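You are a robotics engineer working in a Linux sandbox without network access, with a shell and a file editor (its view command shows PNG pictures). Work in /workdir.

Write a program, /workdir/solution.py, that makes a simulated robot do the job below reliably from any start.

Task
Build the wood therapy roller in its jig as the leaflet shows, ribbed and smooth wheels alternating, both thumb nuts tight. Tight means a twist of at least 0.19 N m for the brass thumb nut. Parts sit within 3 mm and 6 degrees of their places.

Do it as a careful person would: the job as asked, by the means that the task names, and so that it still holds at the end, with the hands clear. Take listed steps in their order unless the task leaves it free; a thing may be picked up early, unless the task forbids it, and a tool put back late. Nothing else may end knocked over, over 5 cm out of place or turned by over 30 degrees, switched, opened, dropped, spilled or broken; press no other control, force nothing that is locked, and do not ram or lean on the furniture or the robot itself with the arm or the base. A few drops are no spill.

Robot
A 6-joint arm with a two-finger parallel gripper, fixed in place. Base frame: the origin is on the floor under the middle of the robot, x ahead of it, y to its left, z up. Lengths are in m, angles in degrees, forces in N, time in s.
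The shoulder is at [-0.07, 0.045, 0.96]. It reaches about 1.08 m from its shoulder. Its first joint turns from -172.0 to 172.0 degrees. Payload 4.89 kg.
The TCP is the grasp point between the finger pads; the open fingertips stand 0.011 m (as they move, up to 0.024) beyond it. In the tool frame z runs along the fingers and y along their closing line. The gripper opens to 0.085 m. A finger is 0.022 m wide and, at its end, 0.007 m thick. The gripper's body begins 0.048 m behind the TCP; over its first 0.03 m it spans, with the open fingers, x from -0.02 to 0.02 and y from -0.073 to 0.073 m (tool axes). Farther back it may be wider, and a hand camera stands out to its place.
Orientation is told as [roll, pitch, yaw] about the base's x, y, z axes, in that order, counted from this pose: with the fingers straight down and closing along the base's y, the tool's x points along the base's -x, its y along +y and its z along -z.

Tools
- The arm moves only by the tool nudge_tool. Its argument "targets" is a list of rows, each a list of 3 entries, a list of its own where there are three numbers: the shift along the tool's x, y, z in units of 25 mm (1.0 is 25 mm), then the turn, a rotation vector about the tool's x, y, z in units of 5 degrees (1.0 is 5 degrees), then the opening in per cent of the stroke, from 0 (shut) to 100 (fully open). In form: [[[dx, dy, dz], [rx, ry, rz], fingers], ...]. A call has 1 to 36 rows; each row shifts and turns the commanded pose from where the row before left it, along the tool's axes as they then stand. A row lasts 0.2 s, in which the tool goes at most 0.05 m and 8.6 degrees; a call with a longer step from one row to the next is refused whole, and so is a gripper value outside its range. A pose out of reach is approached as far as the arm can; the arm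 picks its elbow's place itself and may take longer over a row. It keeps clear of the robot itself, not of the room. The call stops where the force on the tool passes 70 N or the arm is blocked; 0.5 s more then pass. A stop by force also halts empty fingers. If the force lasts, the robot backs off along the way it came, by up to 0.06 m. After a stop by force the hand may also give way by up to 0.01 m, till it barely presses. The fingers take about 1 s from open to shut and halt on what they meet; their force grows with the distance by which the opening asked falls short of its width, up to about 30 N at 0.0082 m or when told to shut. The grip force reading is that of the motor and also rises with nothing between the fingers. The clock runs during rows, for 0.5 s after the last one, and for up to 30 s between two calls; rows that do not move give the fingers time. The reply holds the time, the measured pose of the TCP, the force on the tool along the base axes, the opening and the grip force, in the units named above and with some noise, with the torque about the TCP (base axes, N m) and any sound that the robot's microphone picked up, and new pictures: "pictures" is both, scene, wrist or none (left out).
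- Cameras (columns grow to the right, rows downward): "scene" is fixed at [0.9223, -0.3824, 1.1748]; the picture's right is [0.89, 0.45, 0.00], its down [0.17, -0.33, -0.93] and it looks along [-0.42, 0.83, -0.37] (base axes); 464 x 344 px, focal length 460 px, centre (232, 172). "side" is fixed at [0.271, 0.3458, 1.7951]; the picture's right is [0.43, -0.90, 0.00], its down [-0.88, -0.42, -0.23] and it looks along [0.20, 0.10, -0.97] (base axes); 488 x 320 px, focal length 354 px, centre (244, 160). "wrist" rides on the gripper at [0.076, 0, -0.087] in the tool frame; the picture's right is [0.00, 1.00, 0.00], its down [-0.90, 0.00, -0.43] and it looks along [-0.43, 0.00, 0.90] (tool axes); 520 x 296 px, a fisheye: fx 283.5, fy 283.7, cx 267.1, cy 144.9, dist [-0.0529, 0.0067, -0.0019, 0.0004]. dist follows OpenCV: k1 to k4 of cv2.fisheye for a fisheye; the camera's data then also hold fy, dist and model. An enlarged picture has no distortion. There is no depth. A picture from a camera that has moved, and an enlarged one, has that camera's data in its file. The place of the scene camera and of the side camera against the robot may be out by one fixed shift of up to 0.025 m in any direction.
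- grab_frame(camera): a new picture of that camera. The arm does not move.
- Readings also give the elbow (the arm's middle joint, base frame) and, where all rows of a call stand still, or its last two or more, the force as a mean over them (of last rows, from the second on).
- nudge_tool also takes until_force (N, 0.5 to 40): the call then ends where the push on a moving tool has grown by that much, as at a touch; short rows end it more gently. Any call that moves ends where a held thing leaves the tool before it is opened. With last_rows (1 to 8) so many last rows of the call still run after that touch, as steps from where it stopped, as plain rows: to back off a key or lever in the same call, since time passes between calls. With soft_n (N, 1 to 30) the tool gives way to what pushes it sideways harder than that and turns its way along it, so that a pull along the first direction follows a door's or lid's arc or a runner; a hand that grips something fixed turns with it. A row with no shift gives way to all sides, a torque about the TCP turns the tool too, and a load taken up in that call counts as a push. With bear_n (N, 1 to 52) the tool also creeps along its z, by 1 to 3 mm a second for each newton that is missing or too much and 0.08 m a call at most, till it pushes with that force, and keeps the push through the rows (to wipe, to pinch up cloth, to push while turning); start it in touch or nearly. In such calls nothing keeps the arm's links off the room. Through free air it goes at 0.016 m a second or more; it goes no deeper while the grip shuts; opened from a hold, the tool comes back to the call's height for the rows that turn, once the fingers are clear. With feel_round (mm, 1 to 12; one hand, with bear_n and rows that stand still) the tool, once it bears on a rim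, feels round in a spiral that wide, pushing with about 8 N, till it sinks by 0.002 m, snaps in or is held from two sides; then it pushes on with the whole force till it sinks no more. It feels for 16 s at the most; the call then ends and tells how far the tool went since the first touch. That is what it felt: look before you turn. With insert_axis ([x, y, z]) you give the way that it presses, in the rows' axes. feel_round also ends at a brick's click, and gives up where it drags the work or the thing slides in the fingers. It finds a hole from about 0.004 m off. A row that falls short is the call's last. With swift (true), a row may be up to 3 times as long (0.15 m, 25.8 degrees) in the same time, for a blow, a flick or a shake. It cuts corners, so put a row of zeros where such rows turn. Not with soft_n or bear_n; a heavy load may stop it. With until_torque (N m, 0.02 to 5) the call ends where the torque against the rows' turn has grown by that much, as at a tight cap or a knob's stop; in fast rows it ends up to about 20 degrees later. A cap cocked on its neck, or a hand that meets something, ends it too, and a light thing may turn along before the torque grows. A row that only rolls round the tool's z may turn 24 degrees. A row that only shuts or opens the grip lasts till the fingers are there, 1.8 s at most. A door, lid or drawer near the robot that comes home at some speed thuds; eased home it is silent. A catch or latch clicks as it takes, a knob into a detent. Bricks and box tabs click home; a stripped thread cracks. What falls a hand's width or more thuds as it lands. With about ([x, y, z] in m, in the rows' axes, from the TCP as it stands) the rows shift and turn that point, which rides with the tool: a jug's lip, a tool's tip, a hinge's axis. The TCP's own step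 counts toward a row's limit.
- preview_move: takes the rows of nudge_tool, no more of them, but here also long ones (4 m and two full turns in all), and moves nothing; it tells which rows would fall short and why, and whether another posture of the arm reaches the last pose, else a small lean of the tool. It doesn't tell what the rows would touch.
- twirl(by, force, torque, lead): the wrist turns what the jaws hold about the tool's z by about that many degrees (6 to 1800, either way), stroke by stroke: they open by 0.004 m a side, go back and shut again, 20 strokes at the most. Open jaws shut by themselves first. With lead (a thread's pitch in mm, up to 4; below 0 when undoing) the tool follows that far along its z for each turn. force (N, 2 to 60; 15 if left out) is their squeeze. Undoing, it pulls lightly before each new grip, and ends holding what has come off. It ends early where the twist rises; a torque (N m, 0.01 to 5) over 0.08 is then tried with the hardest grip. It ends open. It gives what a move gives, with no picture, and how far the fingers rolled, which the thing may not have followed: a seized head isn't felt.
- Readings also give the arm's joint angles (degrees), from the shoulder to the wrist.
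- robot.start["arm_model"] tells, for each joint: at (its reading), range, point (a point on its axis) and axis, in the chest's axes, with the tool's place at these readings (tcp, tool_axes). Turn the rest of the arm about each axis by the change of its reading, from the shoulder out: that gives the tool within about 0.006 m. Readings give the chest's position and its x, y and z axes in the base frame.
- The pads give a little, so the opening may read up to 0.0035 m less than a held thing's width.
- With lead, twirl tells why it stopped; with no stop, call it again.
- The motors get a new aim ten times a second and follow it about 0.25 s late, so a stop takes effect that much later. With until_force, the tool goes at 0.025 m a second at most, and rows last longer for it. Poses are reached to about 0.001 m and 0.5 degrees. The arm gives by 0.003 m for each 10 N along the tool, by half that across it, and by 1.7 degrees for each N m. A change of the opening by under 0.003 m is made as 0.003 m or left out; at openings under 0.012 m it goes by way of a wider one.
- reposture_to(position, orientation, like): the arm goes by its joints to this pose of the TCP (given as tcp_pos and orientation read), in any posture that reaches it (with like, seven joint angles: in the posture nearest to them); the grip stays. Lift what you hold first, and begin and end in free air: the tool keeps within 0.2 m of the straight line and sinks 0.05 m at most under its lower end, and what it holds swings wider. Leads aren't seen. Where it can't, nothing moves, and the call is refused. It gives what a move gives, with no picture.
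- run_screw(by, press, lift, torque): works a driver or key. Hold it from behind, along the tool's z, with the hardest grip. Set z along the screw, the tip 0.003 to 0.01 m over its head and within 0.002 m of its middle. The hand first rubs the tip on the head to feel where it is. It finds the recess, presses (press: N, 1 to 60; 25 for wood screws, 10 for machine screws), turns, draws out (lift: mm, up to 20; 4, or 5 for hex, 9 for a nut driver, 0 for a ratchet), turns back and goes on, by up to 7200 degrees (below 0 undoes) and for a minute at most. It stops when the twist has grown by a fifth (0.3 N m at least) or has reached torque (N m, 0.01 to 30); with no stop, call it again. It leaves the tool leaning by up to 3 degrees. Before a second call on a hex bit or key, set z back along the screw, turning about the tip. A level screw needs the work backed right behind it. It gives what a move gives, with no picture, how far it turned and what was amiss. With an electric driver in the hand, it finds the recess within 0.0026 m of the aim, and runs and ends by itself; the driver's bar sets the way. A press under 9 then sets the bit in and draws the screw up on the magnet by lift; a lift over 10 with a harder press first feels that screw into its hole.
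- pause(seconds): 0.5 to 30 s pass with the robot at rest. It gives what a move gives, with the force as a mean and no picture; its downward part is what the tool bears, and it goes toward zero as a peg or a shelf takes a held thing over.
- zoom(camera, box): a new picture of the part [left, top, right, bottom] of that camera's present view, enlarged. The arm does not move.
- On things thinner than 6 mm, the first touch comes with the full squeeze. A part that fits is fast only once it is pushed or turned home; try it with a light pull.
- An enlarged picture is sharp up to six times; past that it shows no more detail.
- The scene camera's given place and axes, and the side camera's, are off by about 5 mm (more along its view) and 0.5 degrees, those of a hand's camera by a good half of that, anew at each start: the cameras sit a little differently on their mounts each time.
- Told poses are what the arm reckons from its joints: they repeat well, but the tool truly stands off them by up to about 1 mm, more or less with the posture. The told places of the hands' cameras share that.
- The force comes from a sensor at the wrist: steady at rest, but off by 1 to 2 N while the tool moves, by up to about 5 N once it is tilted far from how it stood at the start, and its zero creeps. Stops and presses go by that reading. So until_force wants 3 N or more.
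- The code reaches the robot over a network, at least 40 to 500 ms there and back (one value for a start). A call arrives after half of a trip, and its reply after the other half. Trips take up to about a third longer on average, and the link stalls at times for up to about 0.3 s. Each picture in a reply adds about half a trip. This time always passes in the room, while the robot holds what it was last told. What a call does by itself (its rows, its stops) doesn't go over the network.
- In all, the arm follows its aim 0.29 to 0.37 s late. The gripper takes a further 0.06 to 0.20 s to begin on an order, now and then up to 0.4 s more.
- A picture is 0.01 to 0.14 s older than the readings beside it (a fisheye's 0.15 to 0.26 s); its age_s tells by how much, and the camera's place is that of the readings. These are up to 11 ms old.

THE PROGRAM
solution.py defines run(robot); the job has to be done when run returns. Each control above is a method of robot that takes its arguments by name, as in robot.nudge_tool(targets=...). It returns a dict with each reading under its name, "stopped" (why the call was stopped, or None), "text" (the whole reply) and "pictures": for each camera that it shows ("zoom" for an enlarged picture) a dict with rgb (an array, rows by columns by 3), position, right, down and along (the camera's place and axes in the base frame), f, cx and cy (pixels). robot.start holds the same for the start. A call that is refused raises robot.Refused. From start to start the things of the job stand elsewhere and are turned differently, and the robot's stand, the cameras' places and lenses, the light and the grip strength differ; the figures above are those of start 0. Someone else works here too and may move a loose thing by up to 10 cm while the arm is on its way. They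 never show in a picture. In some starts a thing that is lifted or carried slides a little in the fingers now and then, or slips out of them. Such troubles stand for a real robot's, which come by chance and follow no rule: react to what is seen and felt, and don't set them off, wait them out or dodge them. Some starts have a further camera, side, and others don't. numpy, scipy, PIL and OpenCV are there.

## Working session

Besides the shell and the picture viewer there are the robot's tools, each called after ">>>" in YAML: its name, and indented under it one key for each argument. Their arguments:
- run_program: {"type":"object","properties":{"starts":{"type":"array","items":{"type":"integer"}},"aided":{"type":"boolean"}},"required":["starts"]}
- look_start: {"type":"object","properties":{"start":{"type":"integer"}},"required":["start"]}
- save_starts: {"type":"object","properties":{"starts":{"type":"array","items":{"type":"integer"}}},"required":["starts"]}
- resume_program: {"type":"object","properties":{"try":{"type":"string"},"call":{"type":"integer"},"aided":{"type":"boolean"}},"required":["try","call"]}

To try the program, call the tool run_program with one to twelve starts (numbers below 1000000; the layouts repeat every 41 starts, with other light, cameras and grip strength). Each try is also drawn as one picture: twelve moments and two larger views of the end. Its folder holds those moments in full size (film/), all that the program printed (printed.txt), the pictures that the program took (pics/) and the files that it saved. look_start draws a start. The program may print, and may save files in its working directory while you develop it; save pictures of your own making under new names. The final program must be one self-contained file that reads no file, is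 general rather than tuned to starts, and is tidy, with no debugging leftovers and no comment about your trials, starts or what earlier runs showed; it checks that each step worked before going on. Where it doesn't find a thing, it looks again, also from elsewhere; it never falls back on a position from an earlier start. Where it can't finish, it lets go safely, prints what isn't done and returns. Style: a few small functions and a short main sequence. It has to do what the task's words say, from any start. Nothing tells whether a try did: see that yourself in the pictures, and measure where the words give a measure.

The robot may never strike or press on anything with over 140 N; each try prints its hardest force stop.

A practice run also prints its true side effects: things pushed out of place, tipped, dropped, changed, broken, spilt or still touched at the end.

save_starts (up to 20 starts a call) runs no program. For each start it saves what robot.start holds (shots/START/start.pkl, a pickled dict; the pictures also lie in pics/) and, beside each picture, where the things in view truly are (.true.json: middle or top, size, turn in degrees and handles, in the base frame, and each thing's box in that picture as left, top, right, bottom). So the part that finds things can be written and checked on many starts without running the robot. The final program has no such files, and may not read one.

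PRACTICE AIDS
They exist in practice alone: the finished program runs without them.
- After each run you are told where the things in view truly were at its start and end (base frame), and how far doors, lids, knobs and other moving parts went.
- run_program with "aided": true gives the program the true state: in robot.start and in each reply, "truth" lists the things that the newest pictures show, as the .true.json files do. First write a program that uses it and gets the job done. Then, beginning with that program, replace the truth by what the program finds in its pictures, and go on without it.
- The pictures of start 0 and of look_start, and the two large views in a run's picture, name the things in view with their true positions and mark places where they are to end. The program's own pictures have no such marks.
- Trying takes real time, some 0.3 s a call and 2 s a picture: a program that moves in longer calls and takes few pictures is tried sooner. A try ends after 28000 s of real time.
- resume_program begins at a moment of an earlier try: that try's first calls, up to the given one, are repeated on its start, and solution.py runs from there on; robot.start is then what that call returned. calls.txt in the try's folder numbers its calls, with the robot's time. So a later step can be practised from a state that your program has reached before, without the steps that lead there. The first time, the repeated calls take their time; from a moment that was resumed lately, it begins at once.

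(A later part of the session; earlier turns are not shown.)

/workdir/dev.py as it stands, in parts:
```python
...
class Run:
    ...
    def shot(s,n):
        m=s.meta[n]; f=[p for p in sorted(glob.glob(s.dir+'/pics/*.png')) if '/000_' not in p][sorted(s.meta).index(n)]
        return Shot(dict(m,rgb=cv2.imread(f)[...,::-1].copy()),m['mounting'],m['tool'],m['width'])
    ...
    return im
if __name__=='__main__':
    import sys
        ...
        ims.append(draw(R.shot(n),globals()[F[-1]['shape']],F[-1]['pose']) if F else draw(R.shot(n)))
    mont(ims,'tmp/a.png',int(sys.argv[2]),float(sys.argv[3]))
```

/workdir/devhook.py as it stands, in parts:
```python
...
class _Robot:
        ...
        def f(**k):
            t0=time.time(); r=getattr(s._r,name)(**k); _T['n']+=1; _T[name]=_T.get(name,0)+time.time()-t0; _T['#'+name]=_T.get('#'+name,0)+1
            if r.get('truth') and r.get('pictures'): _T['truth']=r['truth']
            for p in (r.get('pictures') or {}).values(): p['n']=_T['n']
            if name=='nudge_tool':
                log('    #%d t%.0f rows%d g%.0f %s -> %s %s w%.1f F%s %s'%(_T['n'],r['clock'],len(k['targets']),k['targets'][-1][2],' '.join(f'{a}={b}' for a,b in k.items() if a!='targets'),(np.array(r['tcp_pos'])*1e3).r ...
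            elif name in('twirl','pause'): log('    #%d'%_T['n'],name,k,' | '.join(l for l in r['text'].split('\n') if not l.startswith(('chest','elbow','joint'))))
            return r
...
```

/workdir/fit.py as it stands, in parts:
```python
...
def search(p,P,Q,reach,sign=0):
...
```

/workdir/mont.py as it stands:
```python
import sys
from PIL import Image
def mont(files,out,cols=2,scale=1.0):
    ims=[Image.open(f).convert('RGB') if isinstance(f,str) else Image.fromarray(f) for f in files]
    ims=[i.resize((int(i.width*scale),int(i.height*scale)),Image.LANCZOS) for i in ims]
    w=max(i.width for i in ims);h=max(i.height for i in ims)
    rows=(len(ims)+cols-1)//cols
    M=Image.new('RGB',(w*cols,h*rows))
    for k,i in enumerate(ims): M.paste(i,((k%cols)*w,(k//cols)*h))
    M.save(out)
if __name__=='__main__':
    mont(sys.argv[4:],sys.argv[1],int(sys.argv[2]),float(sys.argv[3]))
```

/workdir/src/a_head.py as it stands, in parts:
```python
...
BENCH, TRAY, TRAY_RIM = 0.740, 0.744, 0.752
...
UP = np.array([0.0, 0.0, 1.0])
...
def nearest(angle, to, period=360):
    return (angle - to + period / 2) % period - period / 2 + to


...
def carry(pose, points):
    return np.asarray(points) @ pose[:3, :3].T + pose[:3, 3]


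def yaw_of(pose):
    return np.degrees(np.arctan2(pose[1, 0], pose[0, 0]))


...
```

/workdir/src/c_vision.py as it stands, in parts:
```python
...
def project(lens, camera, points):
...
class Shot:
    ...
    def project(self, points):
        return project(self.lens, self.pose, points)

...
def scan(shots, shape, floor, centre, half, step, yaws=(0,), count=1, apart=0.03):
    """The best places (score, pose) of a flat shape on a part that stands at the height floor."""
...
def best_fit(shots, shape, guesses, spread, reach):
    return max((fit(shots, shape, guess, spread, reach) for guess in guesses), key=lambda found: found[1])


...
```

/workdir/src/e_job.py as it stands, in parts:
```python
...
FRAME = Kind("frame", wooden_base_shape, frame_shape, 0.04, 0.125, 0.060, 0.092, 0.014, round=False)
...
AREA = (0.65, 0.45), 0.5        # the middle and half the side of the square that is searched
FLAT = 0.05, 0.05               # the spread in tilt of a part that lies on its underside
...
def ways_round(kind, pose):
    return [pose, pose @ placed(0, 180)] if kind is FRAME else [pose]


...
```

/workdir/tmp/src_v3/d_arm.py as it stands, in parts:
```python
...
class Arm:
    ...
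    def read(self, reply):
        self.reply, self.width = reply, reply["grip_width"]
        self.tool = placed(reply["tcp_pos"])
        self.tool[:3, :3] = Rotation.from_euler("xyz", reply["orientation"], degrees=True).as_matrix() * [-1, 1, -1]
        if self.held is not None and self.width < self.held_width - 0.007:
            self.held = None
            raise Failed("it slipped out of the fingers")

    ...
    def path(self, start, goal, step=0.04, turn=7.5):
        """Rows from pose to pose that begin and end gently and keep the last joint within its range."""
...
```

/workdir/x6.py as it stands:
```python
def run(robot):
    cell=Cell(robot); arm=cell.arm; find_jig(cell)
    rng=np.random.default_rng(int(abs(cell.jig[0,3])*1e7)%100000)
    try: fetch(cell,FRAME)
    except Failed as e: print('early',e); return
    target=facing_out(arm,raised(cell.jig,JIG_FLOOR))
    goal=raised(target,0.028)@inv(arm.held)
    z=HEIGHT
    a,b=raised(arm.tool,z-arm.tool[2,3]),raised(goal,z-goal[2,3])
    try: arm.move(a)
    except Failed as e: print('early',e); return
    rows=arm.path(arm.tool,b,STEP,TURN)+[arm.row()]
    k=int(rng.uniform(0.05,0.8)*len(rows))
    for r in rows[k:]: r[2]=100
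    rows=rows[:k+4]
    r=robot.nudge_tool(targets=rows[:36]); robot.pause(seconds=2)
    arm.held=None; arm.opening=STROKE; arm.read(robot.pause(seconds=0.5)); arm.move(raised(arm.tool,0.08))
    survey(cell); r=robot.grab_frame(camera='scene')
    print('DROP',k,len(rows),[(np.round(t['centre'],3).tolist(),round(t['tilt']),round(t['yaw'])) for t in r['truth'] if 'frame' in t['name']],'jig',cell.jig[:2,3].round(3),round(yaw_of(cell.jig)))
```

>>> run_program:
  starts: [1,2,3,4,5,6,7,8,12,13,14,17]
  aided: true

```text
start 1: the program ran to its end; ended at 69 s after 38 calls; force stops 0; side effects: none; picture: runs/020_start1/film.png
truly, at the start (base frame, m): roller jig middle [0.709, 0.357, 0.751], turned -48.0 degrees; roller frame middle [0.885, 0.199, 0.805], turned 37.0 degrees; side bar middle [0.924, 0.147, 0.751], turned 37.0 degrees; ribbed pale wheel middle [0.511, 0.554, 0.754], turned -45.0 degrees; smooth dark wheel middle [0.407, 0.554, 0.754], turned -45.0 degrees; ribbed pale wheel middle [0.564, 0.711, 0.754], turned -45.0 degrees; smooth dark wheel middle [0.658, 0.607, 0.754], turned 149.0 degrees; ribbed pale wheel middle [0.511, 0.449, 0.754], turned -45.0 degrees; smooth dark wheel middle [0.687, 0.726, 0.75], turned 102.0 degrees; ribbed pale wheel middle [0.459, 0.501, 0.754], turned -45.0 degrees; smooth dark wheel middle [0.533, 0.625, 0.754], turned 53.0 degrees; ribbed pale wheel middle [0.616, 0.554, 0.754], turned -45.0 degrees; smooth dark wheel middle [0.448, 0.605, 0.754], turned -157.0 degrees; ribbed pale wheel middle [0.616, 0.658, 0.754], turned -45.0 degrees; smooth dark wheel middle [0.575, 0.496, 0.754], turned 93.0 degrees; brass thumb nut middle [0.926, 0.079, 0.751], turned -53.0 degrees
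truly, at the end (base frame, m): roller jig middle [0.709, 0.357, 0.751], turned -48.0 degrees; roller frame middle [0.731, 0.351, 0.824], turned 113.0 degrees; side bar middle [0.924, 0.147, 0.751], turned 37.0 degrees; ribbed pale wheel middle [0.511, 0.554, 0.754], turned -45.0 degrees; smooth dark wheel middle [0.407, 0.554, 0.754], turned -45.0 degrees; ribbed pale wheel middle [0.564, 0.711, 0.754], turned -45.0 degrees; smooth dark wheel middle [0.658, 0.607, 0.754], turned 149.0 degrees; ribbed pale wheel middle [0.511, 0.449, 0.754], turned -45.0 degrees; smooth dark wheel middle [0.687, 0.726, 0.75], turned 102.0 degrees; ribbed pale wheel middle [0.459, 0.501, 0.754], turned -45.0 degrees; smooth dark wheel middle [0.533, 0.625, 0.754], turned 53.0 degrees; ribbed pale wheel middle [0.616, 0.554, 0.754], turned -45.0 degrees; smooth dark wheel middle [0.448, 0.605, 0.754], turned -157.0 degrees; ribbed pale wheel middle [0.616, 0.658, 0.754], turned -45.0 degrees; smooth dark wheel middle [0.575, 0.496, 0.754], turned 93.0 degrees; brass thumb nut middle [0.926, 0.079, 0.751], turned -53.0 degrees
DROP 20 24 [([0.731, 0.351, 0.824], 0, 113)] jig [0.71 0.36] 131

start 2: the program ran to its end; ended at 71 s after 38 calls; force stops 0; side effects: none; picture: runs/020_start2/film.png
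truly, at the start (base frame, m): roller jig middle [0.636, 0.417, 0.751], turned -53.0 degrees; roller frame middle [0.803, 0.234, 0.805], turned 43.0 degrees; side bar middle [0.847, 0.186, 0.751], turned 43.0 degrees; ribbed pale wheel middle [0.394, 0.584, 0.754], turned -43.0 degrees; smooth dark wheel middle [0.278, 0.584, 0.754], turned 166.0 degrees; ribbed pale wheel middle [0.442, 0.742, 0.754], turned -43.0 degrees; smooth dark wheel middle [0.525, 0.609, 0.754], turned 36.0 degrees; ribbed pale wheel middle [0.398, 0.479, 0.754], turned -43.0 degrees; smooth dark wheel middle [0.502, 0.701, 0.754], turned -99.0 degrees; ribbed pale wheel middle [0.34, 0.513, 0.754], turned 136.0 degrees; smooth dark wheel middle [0.391, 0.688, 0.754], turned -43.0 degrees; ribbed pale wheel middle [0.573, 0.764, 0.75], turned -29.0 degrees; smooth dark wheel middle [0.34, 0.634, 0.754], turned -43.0 degrees; ribbed pale wheel middle [0.633, 0.615, 0.75], turned -147.0 degrees; smooth dark wheel middle [0.448, 0.533, 0.754], turned -43.0 degrees; brass thumb nut middle [0.855, 0.118, 0.751], turned -47.0 degrees
truly, at the end (base frame, m): roller jig middle [0.636, 0.417, 0.751], turned -53.0 degrees; roller frame middle [0.723, 0.325, 0.824], turned 97.0 degrees; side bar middle [0.847, 0.186, 0.751], turned 43.0 degrees; ribbed pale wheel middle [0.394, 0.584, 0.754], turned -43.0 degrees; smooth dark wheel middle [0.278, 0.584, 0.754], turned 166.0 degrees; ribbed pale wheel middle [0.442, 0.742, 0.754], turned -43.0 degrees; smooth dark wheel middle [0.525, 0.609, 0.754], turned 36.0 degrees; ribbed pale wheel middle [0.398, 0.479, 0.754], turned -43.0 degrees; smooth dark wheel middle [0.502, 0.701, 0.754], turned -99.0 degrees; ribbed pale wheel middle [0.34, 0.513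, 0.754], turned 136.0 degrees; smooth dark wheel middle [0.391, 0.688, 0.754], turned -43.0 degrees; ribbed pale wheel middle [0.573, 0.764, 0.75], turned -29.0 degrees; smooth dark wheel middle [0.34, 0.634, 0.754], turned -43.0 degrees; ribbed pale wheel middle [0.633, 0.615, 0.75], turned -147.0 degrees; smooth dark wheel middle [0.448, 0.533, 0.754], turned -43.0 degrees; brass thumb nut middle [0.855, 0.118, 0.751], turned -47.0 degrees
DROP 13 17 [([0.723, 0.325, 0.824], 16, 97)] jig [0.64 0.42] 127

start 3: the program ran to its end; ended at 65 s after 40 calls; force stops 0; side effects: none; picture: runs/020_start3/film.png
truly, at the start (base frame, m): roller jig middle [0.685, 0.466, 0.751], turned 70.0 degrees; roller frame middle [0.878, 0.279, 0.805], turned 53.0 degrees; side bar middle [0.929, 0.24, 0.751], turned 53.0 degrees; ribbed pale wheel middle [0.543, 0.662, 0.754], turned -9.0 degrees; smooth dark wheel middle [0.407, 0.624, 0.754], turned -45.0 degrees; ribbed pale wheel middle [0.57, 0.767, 0.754], turned -51.0 degrees; smooth dark wheel middle [0.7, 0.779, 0.75], turned -112.0 degrees; ribbed pale wheel middle [0.511, 0.52, 0.754], turned -45.0 degrees; smooth dark wheel middle [0.668, 0.677, 0.754], turned -45.0 degrees; ribbed pale wheel middle [0.459, 0.572, 0.754], turned -45.0 degrees; smooth dark wheel middle [0.511, 0.729, 0.754], turned -45.0 degrees; ribbed pale wheel middle [0.616, 0.624, 0.754], turned -45.0 degrees; smooth dark wheel middle [0.459, 0.677, 0.754], turned -45.0 degrees; ribbed pale wheel middle [0.616, 0.729, 0.754], turned -45.0 degrees; smooth dark wheel middle [0.564, 0.572, 0.754], turned -45.0 degrees; brass thumb nut middle [0.949, 0.174, 0.751], turned -37.0 degrees
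truly, at the end (base frame, m): roller jig middle [0.685, 0.466, 0.751], turned 70.0 degrees; roller frame middle [0.784, 0.377, 0.801], turned 59.0 degrees; side bar middle [0.929, 0.24, 0.751], turned 53.0 degrees; ribbed pale wheel middle [0.543, 0.662, 0.754], turned -9.0 degrees; smooth dark wheel middle [0.407, 0.624, 0.754], turned -45.0 degrees; ribbed pale wheel middle [0.57, 0.767, 0.754], turned -51.0 degrees; smooth dark wheel middle [0.7, 0.779, 0.75], turned -112.0 degrees; ribbed pale wheel middle [0.511, 0.52, 0.754], turned -45.0 degrees; smooth dark wheel middle [0.668, 0.677, 0.754], turned -45.0 degrees; ribbed pale wheel middle [0.459, 0.572, 0.754], turned -45.0 degrees; smooth dark wheel middle [0.511, 0.729, 0.754], turned -45.0 degrees; ribbed pale wheel middle [0.616, 0.624, 0.754], turned -45.0 degrees; smooth dark wheel middle [0.459, 0.677, 0.754], turned -45.0 degrees; ribbed pale wheel middle [0.616, 0.729, 0.754], turned -45.0 degrees; smooth dark wheel middle [0.564, 0.572, 0.754], turned -45.0 degrees; brass thumb nut middle [0.949, 0.174, 0.751], turned -37.0 degrees
DROP 7 11 [([0.784, 0.377, 0.801], 0, 59)] jig [0.69 0.47] 70

start 4: the program ran to its end; ended at 84 s after 38 calls; force stops 0; side effects: none; picture: runs/020_start4/film.png
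truly, at the start (base frame, m): roller jig middle [0.59, 0.382, 0.751], turned 22.0 degrees; roller frame middle [0.782, 0.225, 0.805], turned 38.0 degrees; side bar middle [0.822, 0.174, 0.751], turned 38.0 degrees; ribbed pale wheel middle [0.37, 0.554, 0.754], turned -45.0 degrees; smooth dark wheel middle [0.265, 0.554, 0.754], turned -45.0 degrees; ribbed pale wheel middle [0.422, 0.711, 0.754], turned -45.0 degrees; smooth dark wheel middle [0.422, 0.606, 0.754], turned -45.0 degrees; ribbed pale wheel middle [0.37, 0.449, 0.754], turned -45.0 degrees; smooth dark wheel middle [0.473, 0.644, 0.754], turned -96.0 degrees; ribbed pale wheel middle [0.317, 0.501, 0.754], turned -45.0 degrees; smooth dark wheel middle [0.37, 0.658, 0.754], turned -45.0 degrees; ribbed pale wheel middle [0.474, 0.554, 0.754], turned -45.0 degrees; smooth dark wheel middle [0.327, 0.598, 0.754], turned 143.0 degrees; ribbed pale wheel middle [0.55, 0.724, 0.75], turned 144.0 degrees; smooth dark wheel middle [0.422, 0.501, 0.754], turned -45.0 degrees; brass thumb nut middle [0.825, 0.105, 0.751], turned -52.0 degrees
truly, at the end (base frame, m): roller jig middle [0.59, 0.382, 0.751], turned 22.0 degrees; roller frame middle [0.651, 0.323, 0.817], turned 143.0 degrees; side bar middle [0.822, 0.174, 0.751], turned 38.0 degrees; ribbed pale wheel middle [0.37, 0.554, 0.754], turned -45.0 degrees; smooth dark wheel middle [0.265, 0.554, 0.754], turned -45.0 degrees; ribbed pale wheel middle [0.422, 0.711, 0.754], turned -45.0 degrees; smooth dark wheel middle [0.422, 0.606, 0.754], turned -45.0 degrees; ribbed pale wheel middle [0.37, 0.449, 0.754], turned -45.0 degrees; smooth dark wheel middle [0.473, 0.644, 0.754], turned -96.0 degrees; ribbed pale wheel middle [0.317, 0.501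, 0.754], turned -45.0 degrees; smooth dark wheel middle [0.37, 0.658, 0.754], turned -45.0 degrees; ribbed pale wheel middle [0.474, 0.554, 0.754], turned -45.0 degrees; smooth dark wheel middle [0.327, 0.598, 0.754], turned 143.0 degrees; ribbed pale wheel middle [0.55, 0.724, 0.75], turned 144.0 degrees; smooth dark wheel middle [0.422, 0.501, 0.754], turned -45.0 degrees; brass thumb nut middle [0.825, 0.105, 0.751], turned -52.0 degrees
DROP 26 30 [([0.651, 0.323, 0.817], 11, 143)] jig [0.59 0.38] 22

start 5: the program ran to its end; ended at 78 s after 38 calls; force stops 0; side effects: none; picture: runs/020_start5/film.png
truly, at the start (base frame, m): roller jig middle [0.603, 0.465, 0.751], turned -170.0 degrees; roller frame middle [0.809, 0.327, 0.805], turned 44.0 degrees; side bar middle [0.854, 0.28, 0.751], turned 44.0 degrees; ribbed pale wheel middle [0.405, 0.66, 0.754], turned -45.0 degrees; smooth dark wheel middle [0.301, 0.66, 0.754], turned -45.0 degrees; ribbed pale wheel middle [0.457, 0.817, 0.754], turned -45.0 degrees; smooth dark wheel middle [0.457, 0.712, 0.754], turned -45.0 degrees; ribbed pale wheel middle [0.386, 0.552, 0.754], turned -117.0 degrees; smooth dark wheel middle [0.572, 0.722, 0.754], turned -105.0 degrees; ribbed pale wheel middle [0.353, 0.607, 0.754], turned -45.0 degrees; smooth dark wheel middle [0.405, 0.764, 0.754], turned -45.0 degrees; ribbed pale wheel middle [0.51, 0.66, 0.754], turned -45.0 degrees; smooth dark wheel middle [0.353, 0.712, 0.754], turned -45.0 degrees; ribbed pale wheel middle [0.51, 0.764, 0.754], turned -45.0 degrees; smooth dark wheel middle [0.457, 0.607, 0.754], turned -45.0 degrees; brass thumb nut middle [0.864, 0.212, 0.751], turned -46.0 degrees
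truly, at the end (base frame, m): roller jig middle [0.603, 0.465, 0.751], turned -170.0 degrees; roller frame middle [0.8, 0.339, 0.805], turned 51.0 degrees; side bar middle [0.854, 0.28, 0.751], turned 44.0 degrees; ribbed pale wheel middle [0.405, 0.66, 0.754], turned -45.0 degrees; smooth dark wheel middle [0.301, 0.66, 0.754], turned -45.0 degrees; ribbed pale wheel middle [0.457, 0.817, 0.754], turned -45.0 degrees; smooth dark wheel middle [0.457, 0.712, 0.754], turned -45.0 degrees; ribbed pale wheel middle [0.386, 0.552, 0.754], turned -117.0 degrees; smooth dark wheel middle [0.572, 0.722, 0.754], turned -105.0 degrees; ribbed pale wheel middle [0.353, 0.607, 0.754], turned -45.0 degrees; smooth dark wheel middle [0.405, 0.764, 0.754], turned -45.0 degrees; ribbed pale wheel middle [0.51, 0.66, 0.754], turned -45.0 degrees; smooth dark wheel middle [0.353, 0.712, 0.754], turned -45.0 degrees; ribbed pale wheel middle [0.51, 0.764, 0.754], turned -45.0 degrees; smooth dark wheel middle [0.457, 0.607, 0.754], turned -45.0 degrees; brass thumb nut middle [0.864, 0.212, 0.751], turned -46.0 degrees
DROP 5 9 [([0.8, 0.339, 0.805], 0, 51)] jig [0.6  0.47] 10

start 6: the program ran to its end; ended at 71 s after 38 calls; force stops 0; side effects: none; picture: runs/020_start6/film.png
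truly, at the start (base frame, m): roller jig middle [0.552, 0.489, 0.751], turned -43.0 degrees; roller frame middle [0.741, 0.316, 0.805], turned 30.0 degrees; side bar middle [0.774, 0.26, 0.751], turned 30.0 degrees; ribbed pale wheel middle [0.344, 0.649, 0.754], turned 86.0 degrees; smooth dark wheel middle [0.233, 0.651, 0.754], turned -43.0 degrees; ribbed pale wheel middle [0.385, 0.812, 0.754], turned -43.0 degrees; smooth dark wheel middle [0.416, 0.729, 0.754], turned 136.0 degrees; ribbed pale wheel middle [0.349, 0.538, 0.754], turned 36.0 degrees; smooth dark wheel middle [0.493, 0.711, 0.754], turned -43.0 degrees; ribbed pale wheel middle [0.287, 0.6, 0.754], turned -43.0 degrees; smooth dark wheel middle [0.33, 0.782, 0.754], turned -24.0 degrees; ribbed pale wheel middle [0.442, 0.657, 0.754], turned -43.0 degrees; smooth dark wheel middle [0.283, 0.705, 0.754], turned -43.0 degrees; ribbed pale wheel middle [0.519, 0.81, 0.75], turned -54.0 degrees; smooth dark wheel middle [0.391, 0.603, 0.754], turned -43.0 degrees; brass thumb nut middle [0.767, 0.191, 0.751], turned -60.0 degrees
truly, at the end (base frame, m): roller jig middle [0.552, 0.489, 0.751], turned -43.0 degrees; roller frame middle [0.613, 0.449, 0.824], turned 102.0 degrees; side bar middle [0.774, 0.26, 0.751], turned 30.0 degrees; ribbed pale wheel middle [0.344, 0.649, 0.754], turned 86.0 degrees; smooth dark wheel middle [0.233, 0.651, 0.754], turned -43.0 degrees; ribbed pale wheel middle [0.385, 0.812, 0.754], turned -43.0 degrees; smooth dark wheel middle [0.416, 0.729, 0.754], turned 136.0 degrees; ribbed pale wheel middle [0.349, 0.538, 0.754], turned 36.0 degrees; smooth dark wheel middle [0.493, 0.711, 0.754], turned -43.0 degrees; ribbed pale wheel middle [0.287, 0.6,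 0.754], turned -43.0 degrees; smooth dark wheel middle [0.33, 0.782, 0.754], turned -24.0 degrees; ribbed pale wheel middle [0.442, 0.657, 0.754], turned -43.0 degrees; smooth dark wheel middle [0.283, 0.705, 0.754], turned -43.0 degrees; ribbed pale wheel middle [0.519, 0.81, 0.75], turned -54.0 degrees; smooth dark wheel middle [0.391, 0.603, 0.754], turned -43.0 degrees; brass thumb nut middle [0.767, 0.191, 0.751], turned -60.0 degrees
DROP 18 22 [([0.613, 0.449, 0.824], 0, 102)] jig [0.55 0.49] 137

start 7: the program ran to its end; ended at 69 s after 38 calls; force stops 0; side effects: none; picture: runs/020_start7/film.png
truly, at the start (base frame, m): roller jig middle [0.703, 0.354, 0.751], turned -124.0 degrees; roller frame middle [0.851, 0.216, 0.805], turned 50.0 degrees; side bar middle [0.901, 0.174, 0.751], turned 50.0 degrees; ribbed pale wheel middle [0.454, 0.561, 0.754], turned 134.0 degrees; smooth dark wheel middle [0.336, 0.554, 0.754], turned -45.0 degrees; ribbed pale wheel middle [0.493, 0.711, 0.754], turned -45.0 degrees; smooth dark wheel middle [0.543, 0.656, 0.754], turned 87.0 degrees; ribbed pale wheel middle [0.441, 0.449, 0.754], turned -45.0 degrees; smooth dark wheel middle [0.665, 0.574, 0.75], turned 21.0 degrees; ribbed pale wheel middle [0.388, 0.501, 0.754], turned -45.0 degrees; smooth dark wheel middle [0.441, 0.658, 0.754], turned -45.0 degrees; ribbed pale wheel middle [0.568, 0.582, 0.754], turned -54.0 degrees; smooth dark wheel middle [0.388, 0.606, 0.754], turned -45.0 degrees; ribbed pale wheel middle [0.594, 0.715, 0.75], turned -66.0 degrees; smooth dark wheel middle [0.493, 0.501, 0.754], turned -45.0 degrees; brass thumb nut middle [0.918, 0.108, 0.751], turned -40.0 degrees
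truly, at the end (base frame, m): roller jig middle [0.703, 0.354, 0.751], turned -124.0 degrees; roller frame middle [0.841, 0.23, 0.805], turned 51.0 degrees; side bar middle [0.901, 0.174, 0.751], turned 50.0 degrees; ribbed pale wheel middle [0.454, 0.561, 0.754], turned 134.0 degrees; smooth dark wheel middle [0.336, 0.554, 0.754], turned -45.0 degrees; ribbed pale wheel middle [0.493, 0.711, 0.754], turned -45.0 degrees; smooth dark wheel middle [0.543, 0.656, 0.754], turned 87.0 degrees; ribbed pale wheel middle [0.441, 0.449, 0.754], turned -45.0 degrees; smooth dark wheel middle [0.665, 0.574, 0.75], turned 21.0 degrees; ribbed pale wheel middle [0.388, 0.501, 0.754], turned -45.0 degrees; smooth dark wheel middle [0.441, 0.658, 0.754], turned -45.0 degrees; ribbed pale wheel middle [0.568, 0.582, 0.754], turned -54.0 degrees; smooth dark wheel middle [0.388, 0.606, 0.754], turned -45.0 degrees; ribbed pale wheel middle [0.594, 0.715, 0.75], turned -66.0 degrees; smooth dark wheel middle [0.493, 0.501, 0.754], turned -45.0 degrees; brass thumb nut middle [0.918, 0.108, 0.751], turned -40.0 degrees
DROP 2 6 [([0.841, 0.23, 0.805], 0, 51)] jig [0.7  0.35] 56

start 8: the program ran to its end; ended at 71 s after 38 calls; force stops 0; side effects: none; picture: runs/020_start8/film.png
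truly, at the start (base frame, m): roller jig middle [0.534, 0.451, 0.751], turned -140.0 degrees; roller frame middle [0.772, 0.294, 0.805], turned 25.0 degrees; side bar middle [0.799, 0.235, 0.751], turned 25.0 degrees; ribbed pale wheel middle [0.37, 0.625, 0.754], turned -45.0 degrees; smooth dark wheel middle [0.255, 0.629, 0.754], turned 39.0 degrees; ribbed pale wheel middle [0.422, 0.782, 0.754], turned -45.0 degrees; smooth dark wheel middle [0.46, 0.716, 0.754], turned 162.0 degrees; ribbed pale wheel middle [0.37, 0.52, 0.754], turned -45.0 degrees; smooth dark wheel middle [0.527, 0.677, 0.754], turned -45.0 degrees; ribbed pale wheel middle [0.317, 0.572, 0.754], turned -45.0 degrees; smooth dark wheel middle [0.37, 0.729, 0.754], turned -45.0 degrees; ribbed pale wheel middle [0.551, 0.603, 0.75], turned 135.0 degrees; smooth dark wheel middle [0.317, 0.677, 0.754], turned -45.0 degrees; ribbed pale wheel middle [0.543, 0.791, 0.75], turned -140.0 degrees; smooth dark wheel middle [0.422, 0.572, 0.754], turned -45.0 degrees; brass thumb nut middle [0.787, 0.167, 0.751], turned -65.0 degrees
truly, at the end (base frame, m): roller jig middle [0.534, 0.451, 0.751], turned -140.0 degrees; roller frame middle [0.638, 0.382, 0.818], turned 133.0 degrees; side bar middle [0.799, 0.235, 0.751], turned 25.0 degrees; ribbed pale wheel middle [0.37, 0.625, 0.754], turned -45.0 degrees; smooth dark wheel middle [0.255, 0.629, 0.754], turned 39.0 degrees; ribbed pale wheel middle [0.422, 0.782, 0.754], turned -45.0 degrees; smooth dark wheel middle [0.46, 0.716, 0.754], turned 162.0 degrees; ribbed pale wheel middle [0.37, 0.52, 0.754], turned -45.0 degrees; smooth dark wheel middle [0.527, 0.677, 0.754], turned -45.0 degrees; ribbed pale wheel middle [0.317, 0.572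, 0.754], turned -45.0 degrees; smooth dark wheel middle [0.37, 0.729, 0.754], turned -45.0 degrees; ribbed pale wheel middle [0.551, 0.603, 0.75], turned 135.0 degrees; smooth dark wheel middle [0.317, 0.677, 0.754], turned -45.0 degrees; ribbed pale wheel middle [0.543, 0.791, 0.75], turned -140.0 degrees; smooth dark wheel middle [0.422, 0.572, 0.754], turned -45.0 degrees; brass thumb nut middle [0.787, 0.167, 0.751], turned -65.0 degrees
DROP 28 32 [([0.638, 0.382, 0.818], 3, 133)] jig [0.53 0.45] 40

start 12: the program ran to its end; ended at 77 s after 38 calls; force stops 0; side effects: none; picture: runs/020_start12/film.png
truly, at the start (base frame, m): roller jig middle [0.711, 0.413, 0.751], turned 40.0 degrees; roller frame middle [0.878, 0.219, 0.805], turned 31.0 degrees; side bar middle [0.911, 0.163, 0.751], turned 31.0 degrees; ribbed pale wheel middle [0.516, 0.565, 0.754], turned -46.0 degrees; smooth dark wheel middle [0.397, 0.565, 0.754], turned -139.0 degrees; ribbed pale wheel middle [0.57, 0.721, 0.754], turned -46.0 degrees; smooth dark wheel middle [0.613, 0.662, 0.754], turned 96.0 degrees; ribbed pale wheel middle [0.515, 0.46, 0.754], turned -46.0 degrees; smooth dark wheel middle [0.659, 0.611, 0.754], turned 155.0 degrees; ribbed pale wheel middle [0.463, 0.513, 0.754], turned -46.0 degrees; smooth dark wheel middle [0.508, 0.672, 0.754], turned 151.0 degrees; ribbed pale wheel middle [0.621, 0.564, 0.754], turned -46.0 degrees; smooth dark wheel middle [0.464, 0.618, 0.754], turned -46.0 degrees; ribbed pale wheel middle [0.705, 0.714, 0.75], turned -64.0 degrees; smooth dark wheel middle [0.568, 0.512, 0.754], turned -46.0 degrees; brass thumb nut middle [0.906, 0.094, 0.751], turned -59.0 degrees
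truly, at the end (base frame, m): roller jig middle [0.711, 0.413, 0.751], turned 40.0 degrees; roller frame middle [0.874, 0.227, 0.805], turned 31.0 degrees; side bar middle [0.911, 0.163, 0.751], turned 31.0 degrees; ribbed pale wheel middle [0.516, 0.565, 0.754], turned -46.0 degrees; smooth dark wheel middle [0.397, 0.565, 0.754], turned -139.0 degrees; ribbed pale wheel middle [0.57, 0.721, 0.754], turned -46.0 degrees; smooth dark wheel middle [0.613, 0.662, 0.754], turned 96.0 degrees; ribbed pale wheel middle [0.515, 0.46, 0.754], turned -46.0 degrees; smooth dark wheel middle [0.659, 0.611, 0.754], turned 155.0 degrees; ribbed pale wheel middle [0.463, 0.513, 0.754], turned -46.0 degrees; smooth dark wheel middle [0.508, 0.672, 0.754], turned 151.0 degrees; ribbed pale wheel middle [0.621, 0.564, 0.754], turned -46.0 degrees; smooth dark wheel middle [0.464, 0.618, 0.754], turned -46.0 degrees; ribbed pale wheel middle [0.705, 0.714, 0.75], turned -64.0 degrees; smooth dark wheel middle [0.568, 0.512, 0.754], turned -46.0 degrees; brass thumb nut middle [0.906, 0.094, 0.751], turned -59.0 degrees
DROP 1 5 [([0.874, 0.227, 0.805], 0, 31)] jig [0.71 0.41] 40

start 13: the program ran to its end; ended at 78 s after 41 calls; force stops 0; side effects: none; picture: runs/020_start13/film.png
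truly, at the start (base frame, m): roller jig middle [0.734, 0.468, 0.751], turned -159.0 degrees; roller frame middle [0.872, 0.33, 0.805], turned 32.0 degrees; side bar middle [0.907, 0.275, 0.751], turned 32.0 degrees; ribbed pale wheel middle [0.476, 0.66, 0.754], turned -45.0 degrees; smooth dark wheel middle [0.371, 0.66, 0.754], turned -45.0 degrees; ribbed pale wheel middle [0.537, 0.827, 0.754], turned 126.0 degrees; smooth dark wheel middle [0.528, 0.712, 0.754], turned -45.0 degrees; ribbed pale wheel middle [0.476, 0.555, 0.754], turned -45.0 degrees; smooth dark wheel middle [0.632, 0.725, 0.754], turned 12.0 degrees; ribbed pale wheel middle [0.424, 0.607, 0.754], turned -45.0 degrees; smooth dark wheel middle [0.476, 0.764, 0.754], turned -45.0 degrees; ribbed pale wheel middle [0.581, 0.66, 0.754], turned -45.0 degrees; smooth dark wheel middle [0.424, 0.712, 0.754], turned -45.0 degrees; ribbed pale wheel middle [0.581, 0.764, 0.754], turned -45.0 degrees; smooth dark wheel middle [0.528, 0.607, 0.754], turned -45.0 degrees; brass thumb nut middle [0.903, 0.206, 0.751], turned -58.0 degrees
truly, at the end (base frame, m): roller jig middle [0.734, 0.468, 0.751], turned -159.0 degrees; roller frame middle [0.821, 0.385, 0.816], turned 97.0 degrees; side bar middle [0.907, 0.275, 0.751], turned 32.0 degrees; ribbed pale wheel middle [0.476, 0.66, 0.754], turned -45.0 degrees; smooth dark wheel middle [0.371, 0.66, 0.754], turned -45.0 degrees; ribbed pale wheel middle [0.537, 0.827, 0.754], turned 126.0 degrees; smooth dark wheel middle [0.528, 0.712, 0.754], turned -45.0 degrees; ribbed pale wheel middle [0.476, 0.555, 0.754], turned -45.0 degrees; smooth dark wheel middle [0.632, 0.725, 0.754], turned 12.0 degrees; ribbed pale wheel middle [0.424, 0.607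, 0.754], turned -45.0 degrees; smooth dark wheel middle [0.476, 0.764, 0.754], turned -45.0 degrees; ribbed pale wheel middle [0.581, 0.66, 0.754], turned -45.0 degrees; smooth dark wheel middle [0.424, 0.712, 0.754], turned -45.0 degrees; ribbed pale wheel middle [0.581, 0.764, 0.754], turned -45.0 degrees; smooth dark wheel middle [0.528, 0.607, 0.754], turned -45.0 degrees; brass thumb nut middle [0.903, 0.206, 0.751], turned -58.0 degrees
DROP 17 21 [([0.821, 0.385, 0.816], 7, 97)] jig [0.73 0.47] 21

start 14: the program ran to its end; ended at 67 s after 38 calls; force stops 0; side effects: none; picture: runs/020_start14/film.png
truly, at the start (base frame, m): roller jig middle [0.604, 0.45, 0.751], turned 130.0 degrees; roller frame middle [0.751, 0.252, 0.805], turned 48.0 degrees; side bar middle [0.8, 0.208, 0.751], turned 48.0 degrees; ribbed pale wheel middle [0.37, 0.624, 0.754], turned -45.0 degrees; smooth dark wheel middle [0.265, 0.624, 0.754], turned -45.0 degrees; ribbed pale wheel middle [0.438, 0.779, 0.754], turned 35.0 degrees; smooth dark wheel middle [0.422, 0.677, 0.754], turned -45.0 degrees; ribbed pale wheel middle [0.37, 0.52, 0.754], turned -45.0 degrees; smooth dark wheel middle [0.564, 0.774, 0.75], turned 109.0 degrees; ribbed pale wheel middle [0.317, 0.572, 0.754], turned -45.0 degrees; smooth dark wheel middle [0.369, 0.751, 0.754], turned -143.0 degrees; ribbed pale wheel middle [0.521, 0.694, 0.754], turned 38.0 degrees; smooth dark wheel middle [0.33, 0.697, 0.754], turned 127.0 degrees; ribbed pale wheel middle [0.474, 0.729, 0.754], turned -45.0 degrees; smooth dark wheel middle [0.422, 0.572, 0.754], turned -45.0 degrees; brass thumb nut middle [0.815, 0.141, 0.751], turned -42.0 degrees
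truly, at the end (base frame, m): roller jig middle [0.604, 0.45, 0.751], turned 130.0 degrees; roller frame middle [0.713, 0.313, 0.814], turned 73.0 degrees; side bar middle [0.8, 0.208, 0.751], turned 48.0 degrees; ribbed pale wheel middle [0.37, 0.624, 0.754], turned -45.0 degrees; smooth dark wheel middle [0.265, 0.624, 0.754], turned -45.0 degrees; ribbed pale wheel middle [0.438, 0.779, 0.754], turned 35.0 degrees; smooth dark wheel middle [0.422, 0.677, 0.754], turned -45.0 degrees; ribbed pale wheel middle [0.37, 0.52, 0.754], turned -45.0 degrees; smooth dark wheel middle [0.564, 0.774, 0.75], turned 109.0 degrees; ribbed pale wheel middle [0.317, 0.572, 0.754], turned -45.0 degrees; smooth dark wheel middle [0.369, 0.751, 0.754], turned -143.0 degrees; ribbed pale wheel middle [0.521, 0.694, 0.754], turned 38.0 degrees; smooth dark wheel middle [0.33, 0.697, 0.754], turned 127.0 degrees; ribbed pale wheel middle [0.474, 0.729, 0.754], turned -45.0 degrees; smooth dark wheel middle [0.422, 0.572, 0.754], turned -45.0 degrees; brass thumb nut middle [0.815, 0.141, 0.751], turned -42.0 degrees
DROP 7 11 [([0.713, 0.313, 0.814], 3, 73)] jig [0.6  0.45] 130

start 17: the program ran to its end; ended at 74 s after 38 calls; force stops 0; side effects: none; picture: runs/020_start17/film.png
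truly, at the start (base frame, m): roller jig middle [0.683, 0.38, 0.751], turned -135.0 degrees; roller frame middle [0.851, 0.19, 0.805], turned 50.0 degrees; side bar middle [0.9, 0.148, 0.751], turned 50.0 degrees; ribbed pale wheel middle [0.526, 0.554, 0.754], turned -45.0 degrees; smooth dark wheel middle [0.414, 0.561, 0.754], turned -43.0 degrees; ribbed pale wheel middle [0.573, 0.733, 0.754], turned 137.0 degrees; smooth dark wheel middle [0.69, 0.696, 0.75], turned 38.0 degrees; ribbed pale wheel middle [0.523, 0.46, 0.754], turned -43.0 degrees; smooth dark wheel middle [0.674, 0.622, 0.754], turned -43.0 degrees; ribbed pale wheel middle [0.468, 0.51, 0.754], turned -43.0 degrees; smooth dark wheel middle [0.522, 0.691, 0.754], turned 52.0 degrees; ribbed pale wheel middle [0.569, 0.619, 0.754], turned 56.0 degrees; smooth dark wheel middle [0.465, 0.615, 0.754], turned -43.0 degrees; ribbed pale wheel middle [0.62, 0.673, 0.754], turned -43.0 degrees; smooth dark wheel middle [0.574, 0.498, 0.754], turned -123.0 degrees; brass thumb nut middle [0.917, 0.082, 0.751], turned -40.0 degrees
truly, at the end (base frame, m): roller jig middle [0.683, 0.38, 0.751], turned -136.0 degrees; roller frame middle [0.791, 0.286, 0.756], turned 52.0 degrees; side bar middle [0.9, 0.148, 0.751], turned 50.0 degrees; ribbed pale wheel middle [0.526, 0.554, 0.754], turned -45.0 degrees; smooth dark wheel middle [0.414, 0.561, 0.754], turned -43.0 degrees; ribbed pale wheel middle [0.573, 0.733, 0.754], turned 137.0 degrees; smooth dark wheel middle [0.69, 0.696, 0.75], turned 38.0 degrees; ribbed pale wheel middle [0.523, 0.46, 0.754], turned -43.0 degrees; smooth dark wheel middle [0.674, 0.622, 0.754], turned -43.0 degrees; ribbed pale wheel middle [0.468, 0.51, 0.754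], turned -43.0 degrees; smooth dark wheel middle [0.522, 0.691, 0.754], turned 52.0 degrees; ribbed pale wheel middle [0.569, 0.619, 0.754], turned 56.0 degrees; smooth dark wheel middle [0.465, 0.615, 0.754], turned -43.0 degrees; ribbed pale wheel middle [0.62, 0.673, 0.754], turned -43.0 degrees; smooth dark wheel middle [0.574, 0.498, 0.754], turned -123.0 degrees; brass thumb nut middle [0.917, 0.082, 0.751], turned -40.0 degrees
DROP 10 14 [([0.791, 0.286, 0.756], 91, 52)] jig [0.68 0.38] 44
```

```bash
cd /workdir && for r in 013_start8 013_start9; do echo == $r; grep -n -m1 -B9 -A2 ": it slipped" runs/$r/log.txt | cut -c1-230; done
cat > t26.py <<'E'
from dev import *
import re,ast,os
SETS=[]
for d in sorted(glob.glob('runs/019_*')+glob.glob('runs/020_*')):
    t=open(d+'/printed.txt').read()
    m=re.search(r'DROP \d+ \d+ (\[\(.*\)\])',t)
    if not m: continue
    c,tilt,yaw=ast.literal_eval(m.group(1))[0]
    R=Run(os.path.basename(d)); ns=sorted(R.meta)[-4:]
    jig=[f for f in R.fits if f['who']=='find_jig'][-1]['pose']
    SETS.append((os.path.basename(d),np.array(c),tilt,yaw,R,ns,jig))
if __name__=='__main__':
  ims=[]
  for name,c,tilt,yaw,R,ns,jig in SETS:
    views=[R.shot(n) for n in ns]
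    found=scan(views,wooden_base_shape,TRAY,*AREA,0.002,range(0,180,2),5,0.02)
    out=[(s,*best_fit(views,frame_shape,ways_round(FRAME,p),(4,4,2,*FLAT,2),0.005)) for s,p in found]
    near=min(out,key=lambda o:norm(carry(o[1],0.061*UP)[:2]-c[:2]))
    print(name,'tilt',tilt,'z',c[2],'near: rank',[o is near for o in out].index(True),'scan %.2f q %.2f'%(near[0],near[2]),'d',((carry(near[1],0.061*UP)-c)*1e3).round(),'dyaw %.0f'%nearest(yaw_of(near[1])-yaw,0,180),'others',[round(o[2],2) for o in out if o is not near])
    v=min(views,key=lambda v:norm(v.project(c)-[260,120])); x,y=v.project(c).astype(int); im=np.pad(v.lens['rgb'],((100,100),(100,100),(0,0)))
    ims.append(im[y:y+200,x:x+200].copy())
  mont(ims,'tmp/a.png',6,1.3)
E
python t26.py
```

```text
== 013_start8
516-    #402 t618 rows12 g46  -> [787.5 166.6 816.3] [-0.2, -0.3, -26.8] w39.6 F[-0.4, -1.8, -0.8] 
517-  fit match nut_shape [403] [787.8 166.4 740.9 y0.0 t0.0] q0.94 step [ 0.2 -0.8  1. ] true brass thumb nut d=[ 0.8 -0.6] dz=-3.1 yaw-65 tilt0
518-  fit match nut_shape [403] [787.8 166.4 740.8 y0.0 t0.0] q0.93 step [-0.5  0.4  0.9] true brass thumb nut d=[ 0.8 -0.6] dz=-3.2 yaw-65 tilt0
519-  fit grasp nut_shape [401, 403] [786.9 167.0 742.9 y0.0 t0.0] q0.92 step [-0.7 -0.2  3. ] true brass thumb nut d=[-0.1 -0. ] dz=-1.1 yaw-65 tilt0
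520-    #404 t621 rows6 g46 until_force=5 -> [787.2 167.4 783.7] [0.1, 0.1, -27.3] w39.6 F[-0.4, -1.8, -0.4] 
521-    #405 t623 rows4 g46 until_force=5 -> [786.3 166.9 768.6] [0.1, 0.1, -26.8] w39.6 F[-0.1, -1.2, -1.1] 
522-    #406 t624 rows1 g0  -> [786.3 166.9 768.7] [0.1, 0.1, -26.8] w24.8 F[0.1, -0.9, -0.6] 
523-  fit measure_held nut_shape [407] [786.9 166.2 743.1 y-27.1 t0.0] q0.85 step [ 0.5 -0.4  0. ] true brass thumb nut d=[-0.1 -0.8] dz=-0.9 yaw-64 tilt0
524-    #408 t626 rows5 g0  -> [786.4 167.1 799.5] [0.2, 0.0, -26.8] w0.0 F[-0.2, -1.0, -1.6] stopped in row 5: the held thing left the tool; the commanded pose is now the measured one
525:!! FAILED in fit_nut : it slipped out of the fingers
526-recover
527-    #409 t627 rows1 g15  -> [786.4 167.1 799.7] [0.2, 0.0, -26.8] w12.8 F[-0.1, -0.8, -1.7] 
== 013_start9
187-    #132 t207 rows12 g67  -> [352.6 712.7 821. ] [0.0, -0.1, 107.8] w57.1 F[0.3, 0.2, 0.4] 
188-  fit match smooth_shape [133] [352.8 712.1 743.8 y0.0 t0.0] q0.92 step [ 0.2 -0.1 -1.2] true smooth dark wheel d=[-0.2  0.1] dz=-0.2 yaw-45 tilt0
189-  fit match smooth_shape [133] [352.8 712.1 743.8 y0.0 t0.0] q0.94 step [ 0.2 -0.9 -1.2] true smooth dark wheel d=[-0.2  0.1] dz=-0.2 yaw-45 tilt0
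190-  fit grasp smooth_shape [131, 133] [352.7 712.3 743.7 y0.0 t0.0] q0.96 step [ 0.1  0.1 -1.3] true smooth dark wheel d=[-0.3  0.3] dz=-0.3 yaw-45 tilt0
191-    #134 t209 rows6 g67 until_force=5 -> [352.  712.  785.1] [0.0, -0.1, 107.8] w57.1 F[-0.2, -0.2, 0.2] 
192-    #135 t211 rows4 g67 until_force=5 -> [353.5 711.9 769.2] [0.0, -0.1, 107.3] w57.1 F[0.4, -0.1, 0.6] 
193-    #136 t213 rows1 g0  -> [353.4 711.9 769.4] [0.2, 0.1, 107.3] w42.3 F[-0.3, 0.3, 0.1] 
194-  fit measure_held smooth_shape [137] [353.0 712.3 743.5 y107.7 t0.5] q0.97 step [-0.5 -0.  -0.3] true smooth dark wheel d=[0.  0.3] dz=-0.5 yaw-45 tilt0
195-    #138 t215 rows5 g0  -> [353.6 712.3 799.3] [0.2, 0.1, 107.3] w31.3 F[0.1, -0.3, -0.2] stopped in row 5: the held thing left the tool; the commanded pose is now the measured one
196:!! FAILED in thread_wheel : it slipped out of the fingers
197-recover
198-    #139 t216 rows1 g52  -> [353.6 712.3 799.4] [0.2, 0.1, 107.3] w44.9 F[0.5, 0.0, -0.2] 
019_start0 tilt 0 z 0.805 near: rank 1 scan 0.60 q 0.77 d [ 2. -0. -2.] dyaw -0 others [np.float64(0.41), np.float64(0.38), np.float64(0.3), np.float64(0.31)]
019_start1 tilt 79 z 0.772 near: rank 1 scan 0.52 q 0.39 d [  5. -29.  32.] dyaw -9 others [np.float64(0.31), np.float64(0.24), np.float64(0.34), np.float64(0.32)]
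019_start10 tilt 0 z 0.805 near: rank 0 scan 0.72 q 0.69 d [ 2.  1. -4.] dyaw 0 others [np.float64(0.42), np.float64(0.19), np.float64(0.28), np.float64(0.29)]
019_start11 tilt 0 z 0.805 near: rank 0 scan 0.65 q 0.73 d [ 1. -1. -3.] dyaw 0 others [np.float64(0.28), np.float64(0.23), np.float64(0.34), np.float64(0.34)]
019_start2 tilt 14 z 0.807 near: rank 0 scan 0.70 q 0.41 d [-10.   7.  -3.] dyaw -2 others [np.float64(0.41), np.float64(0.3), np.float64(0.23), np.float64(0.19)]
019_start3 tilt 0 z 0.801 near: rank 0 scan 0.66 q 0.49 d [ 122. -121.    2.] dyaw -4 others [np.float64(0.21), np.float64(0.23), np.float64(0.18), np.float64(0.23)]
019_start4 tilt 4 z 0.818 near: rank 1 scan 0.52 q 0.34 d [  1.   2. -17.] dyaw -0 others [np.float64(0.43), np.float64(0.33), np.float64(0.32), np.float64(0.18)]
019_start5 tilt 6 z 0.818 near: rank 1 scan 0.52 q 0.35 d [ -2.   2. -15.] dyaw -1 others [np.float64(0.42), np.float64(0.24), np.float64(0.4), np.float64(0.36)]
019_start6 tilt 8 z 0.814 near: rank 1 scan 0.47 q 0.35 d [ -2.   6. -14.] dyaw -1 others [np.float64(0.36), np.float64(0.34), np.float64(0.2), np.float64(0.17)]
019_start7 tilt 0 z 0.801 near: rank 4 scan 0.43 q 0.32 d [-16.   7.   5.] dyaw 1 others [np.float64(0.5), np.float64(0.32), np.float64(0.35), np.float64(0.3)]
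019_start8 tilt 4 z 0.817 near: rank 1 scan 0.53 q 0.36 d [ -2.   1. -17.] dyaw -1 others [np.float64(0.37), np.float64(0.21), np.float64(0.31), np.float64(0.2)]
020_start1 tilt 0 z 0.824 near: rank 1 scan 0.57 q 0.48 d [  0.  -1. -15.] dyaw 0 others [np.float64(0.42), np.float64(0.26), np.float64(0.3), np.float64(0.36)]
020_start12 tilt 0 z 0.805 near: rank 0 scan 0.66 q 0.77 d [ 1.  0. -3.] dyaw 0 others [np.float64(0.39), np.float64(0.29), np.float64(0.33), np.float64(0.29)]
020_start13 tilt 7 z 0.816 near: rank 3 scan 0.45 q 0.26 d [-11.   5.  -6.] dyaw -2 others [np.float64(0.43), np.float64(0.19), np.float64(0.18), np.float64(0.22)]
020_start14 tilt 3 z 0.814 near: rank 0 scan 0.71 q 0.42 d [  88. -106.  -11.] dyaw -24 others [np.float64(0.24), np.float64(0.3), np.float64(0.28), np.float64(0.23)]
020_start17 tilt 91 z 0.756 near: rank 0 scan 0.61 q 0.44 d [ 109. -140.   48.] dyaw -2 others [np.float64(0.38), np.float64(0.33), np.float64(0.21), np.float64(0.34)]
020_start2 tilt 16 z 0.824 near: rank 0 scan 0.72 q 0.49 d [ 124. -140.  -20.] dyaw -54 others [np.float64(0.26), np.float64(0.23), np.float64(0.18), np.float64(0.21)]
020_start3 tilt 0 z 0.801 near: rank 0 scan 0.67 q 0.44 d [ 146. -137.    3.] dyaw -7 others [np.float64(0.21), np.float64(0.2), np.float64(0.22), np.float64(0.29)]
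020_start4 tilt 11 z 0.817 near: rank 1 scan 0.51 q 0.31 d [ -0.   6. -11.] dyaw -1 others [np.float64(0.44), np.float64(0.32), np.float64(0.33), np.float64(0.19)]
020_start5 tilt 0 z 0.805 near: rank 0 scan 0.61 q 0.72 d [ 0. -0. -2.] dyaw 0 others [np.float64(0.41), np.float64(0.22), np.float64(0.37), np.float64(0.34)]
020_start6 tilt 0 z 0.824 near: rank 1 scan 0.52 q 0.49 d [ -0.  -0. -16.] dyaw 0 others [np.float64(0.38), np.float64(0.38), np.float64(0.19), np.float64(0.28)]
020_start7 tilt 0 z 0.805 near: rank 1 scan 0.63 q 0.76 d [ 3. -1. -2.] dyaw -0 others [np.float64(0.46), np.float64(0.31), np.float64(0.36), np.float64(0.3)]
020_start8 tilt 3 z 0.818 near: rank 1 scan 0.52 q 0.33 d [ -2.   0. -18.] dyaw -0 others [np.float64(0.4), np.float64(0.21), np.float64(0.32), np.float64(0.21)]
```

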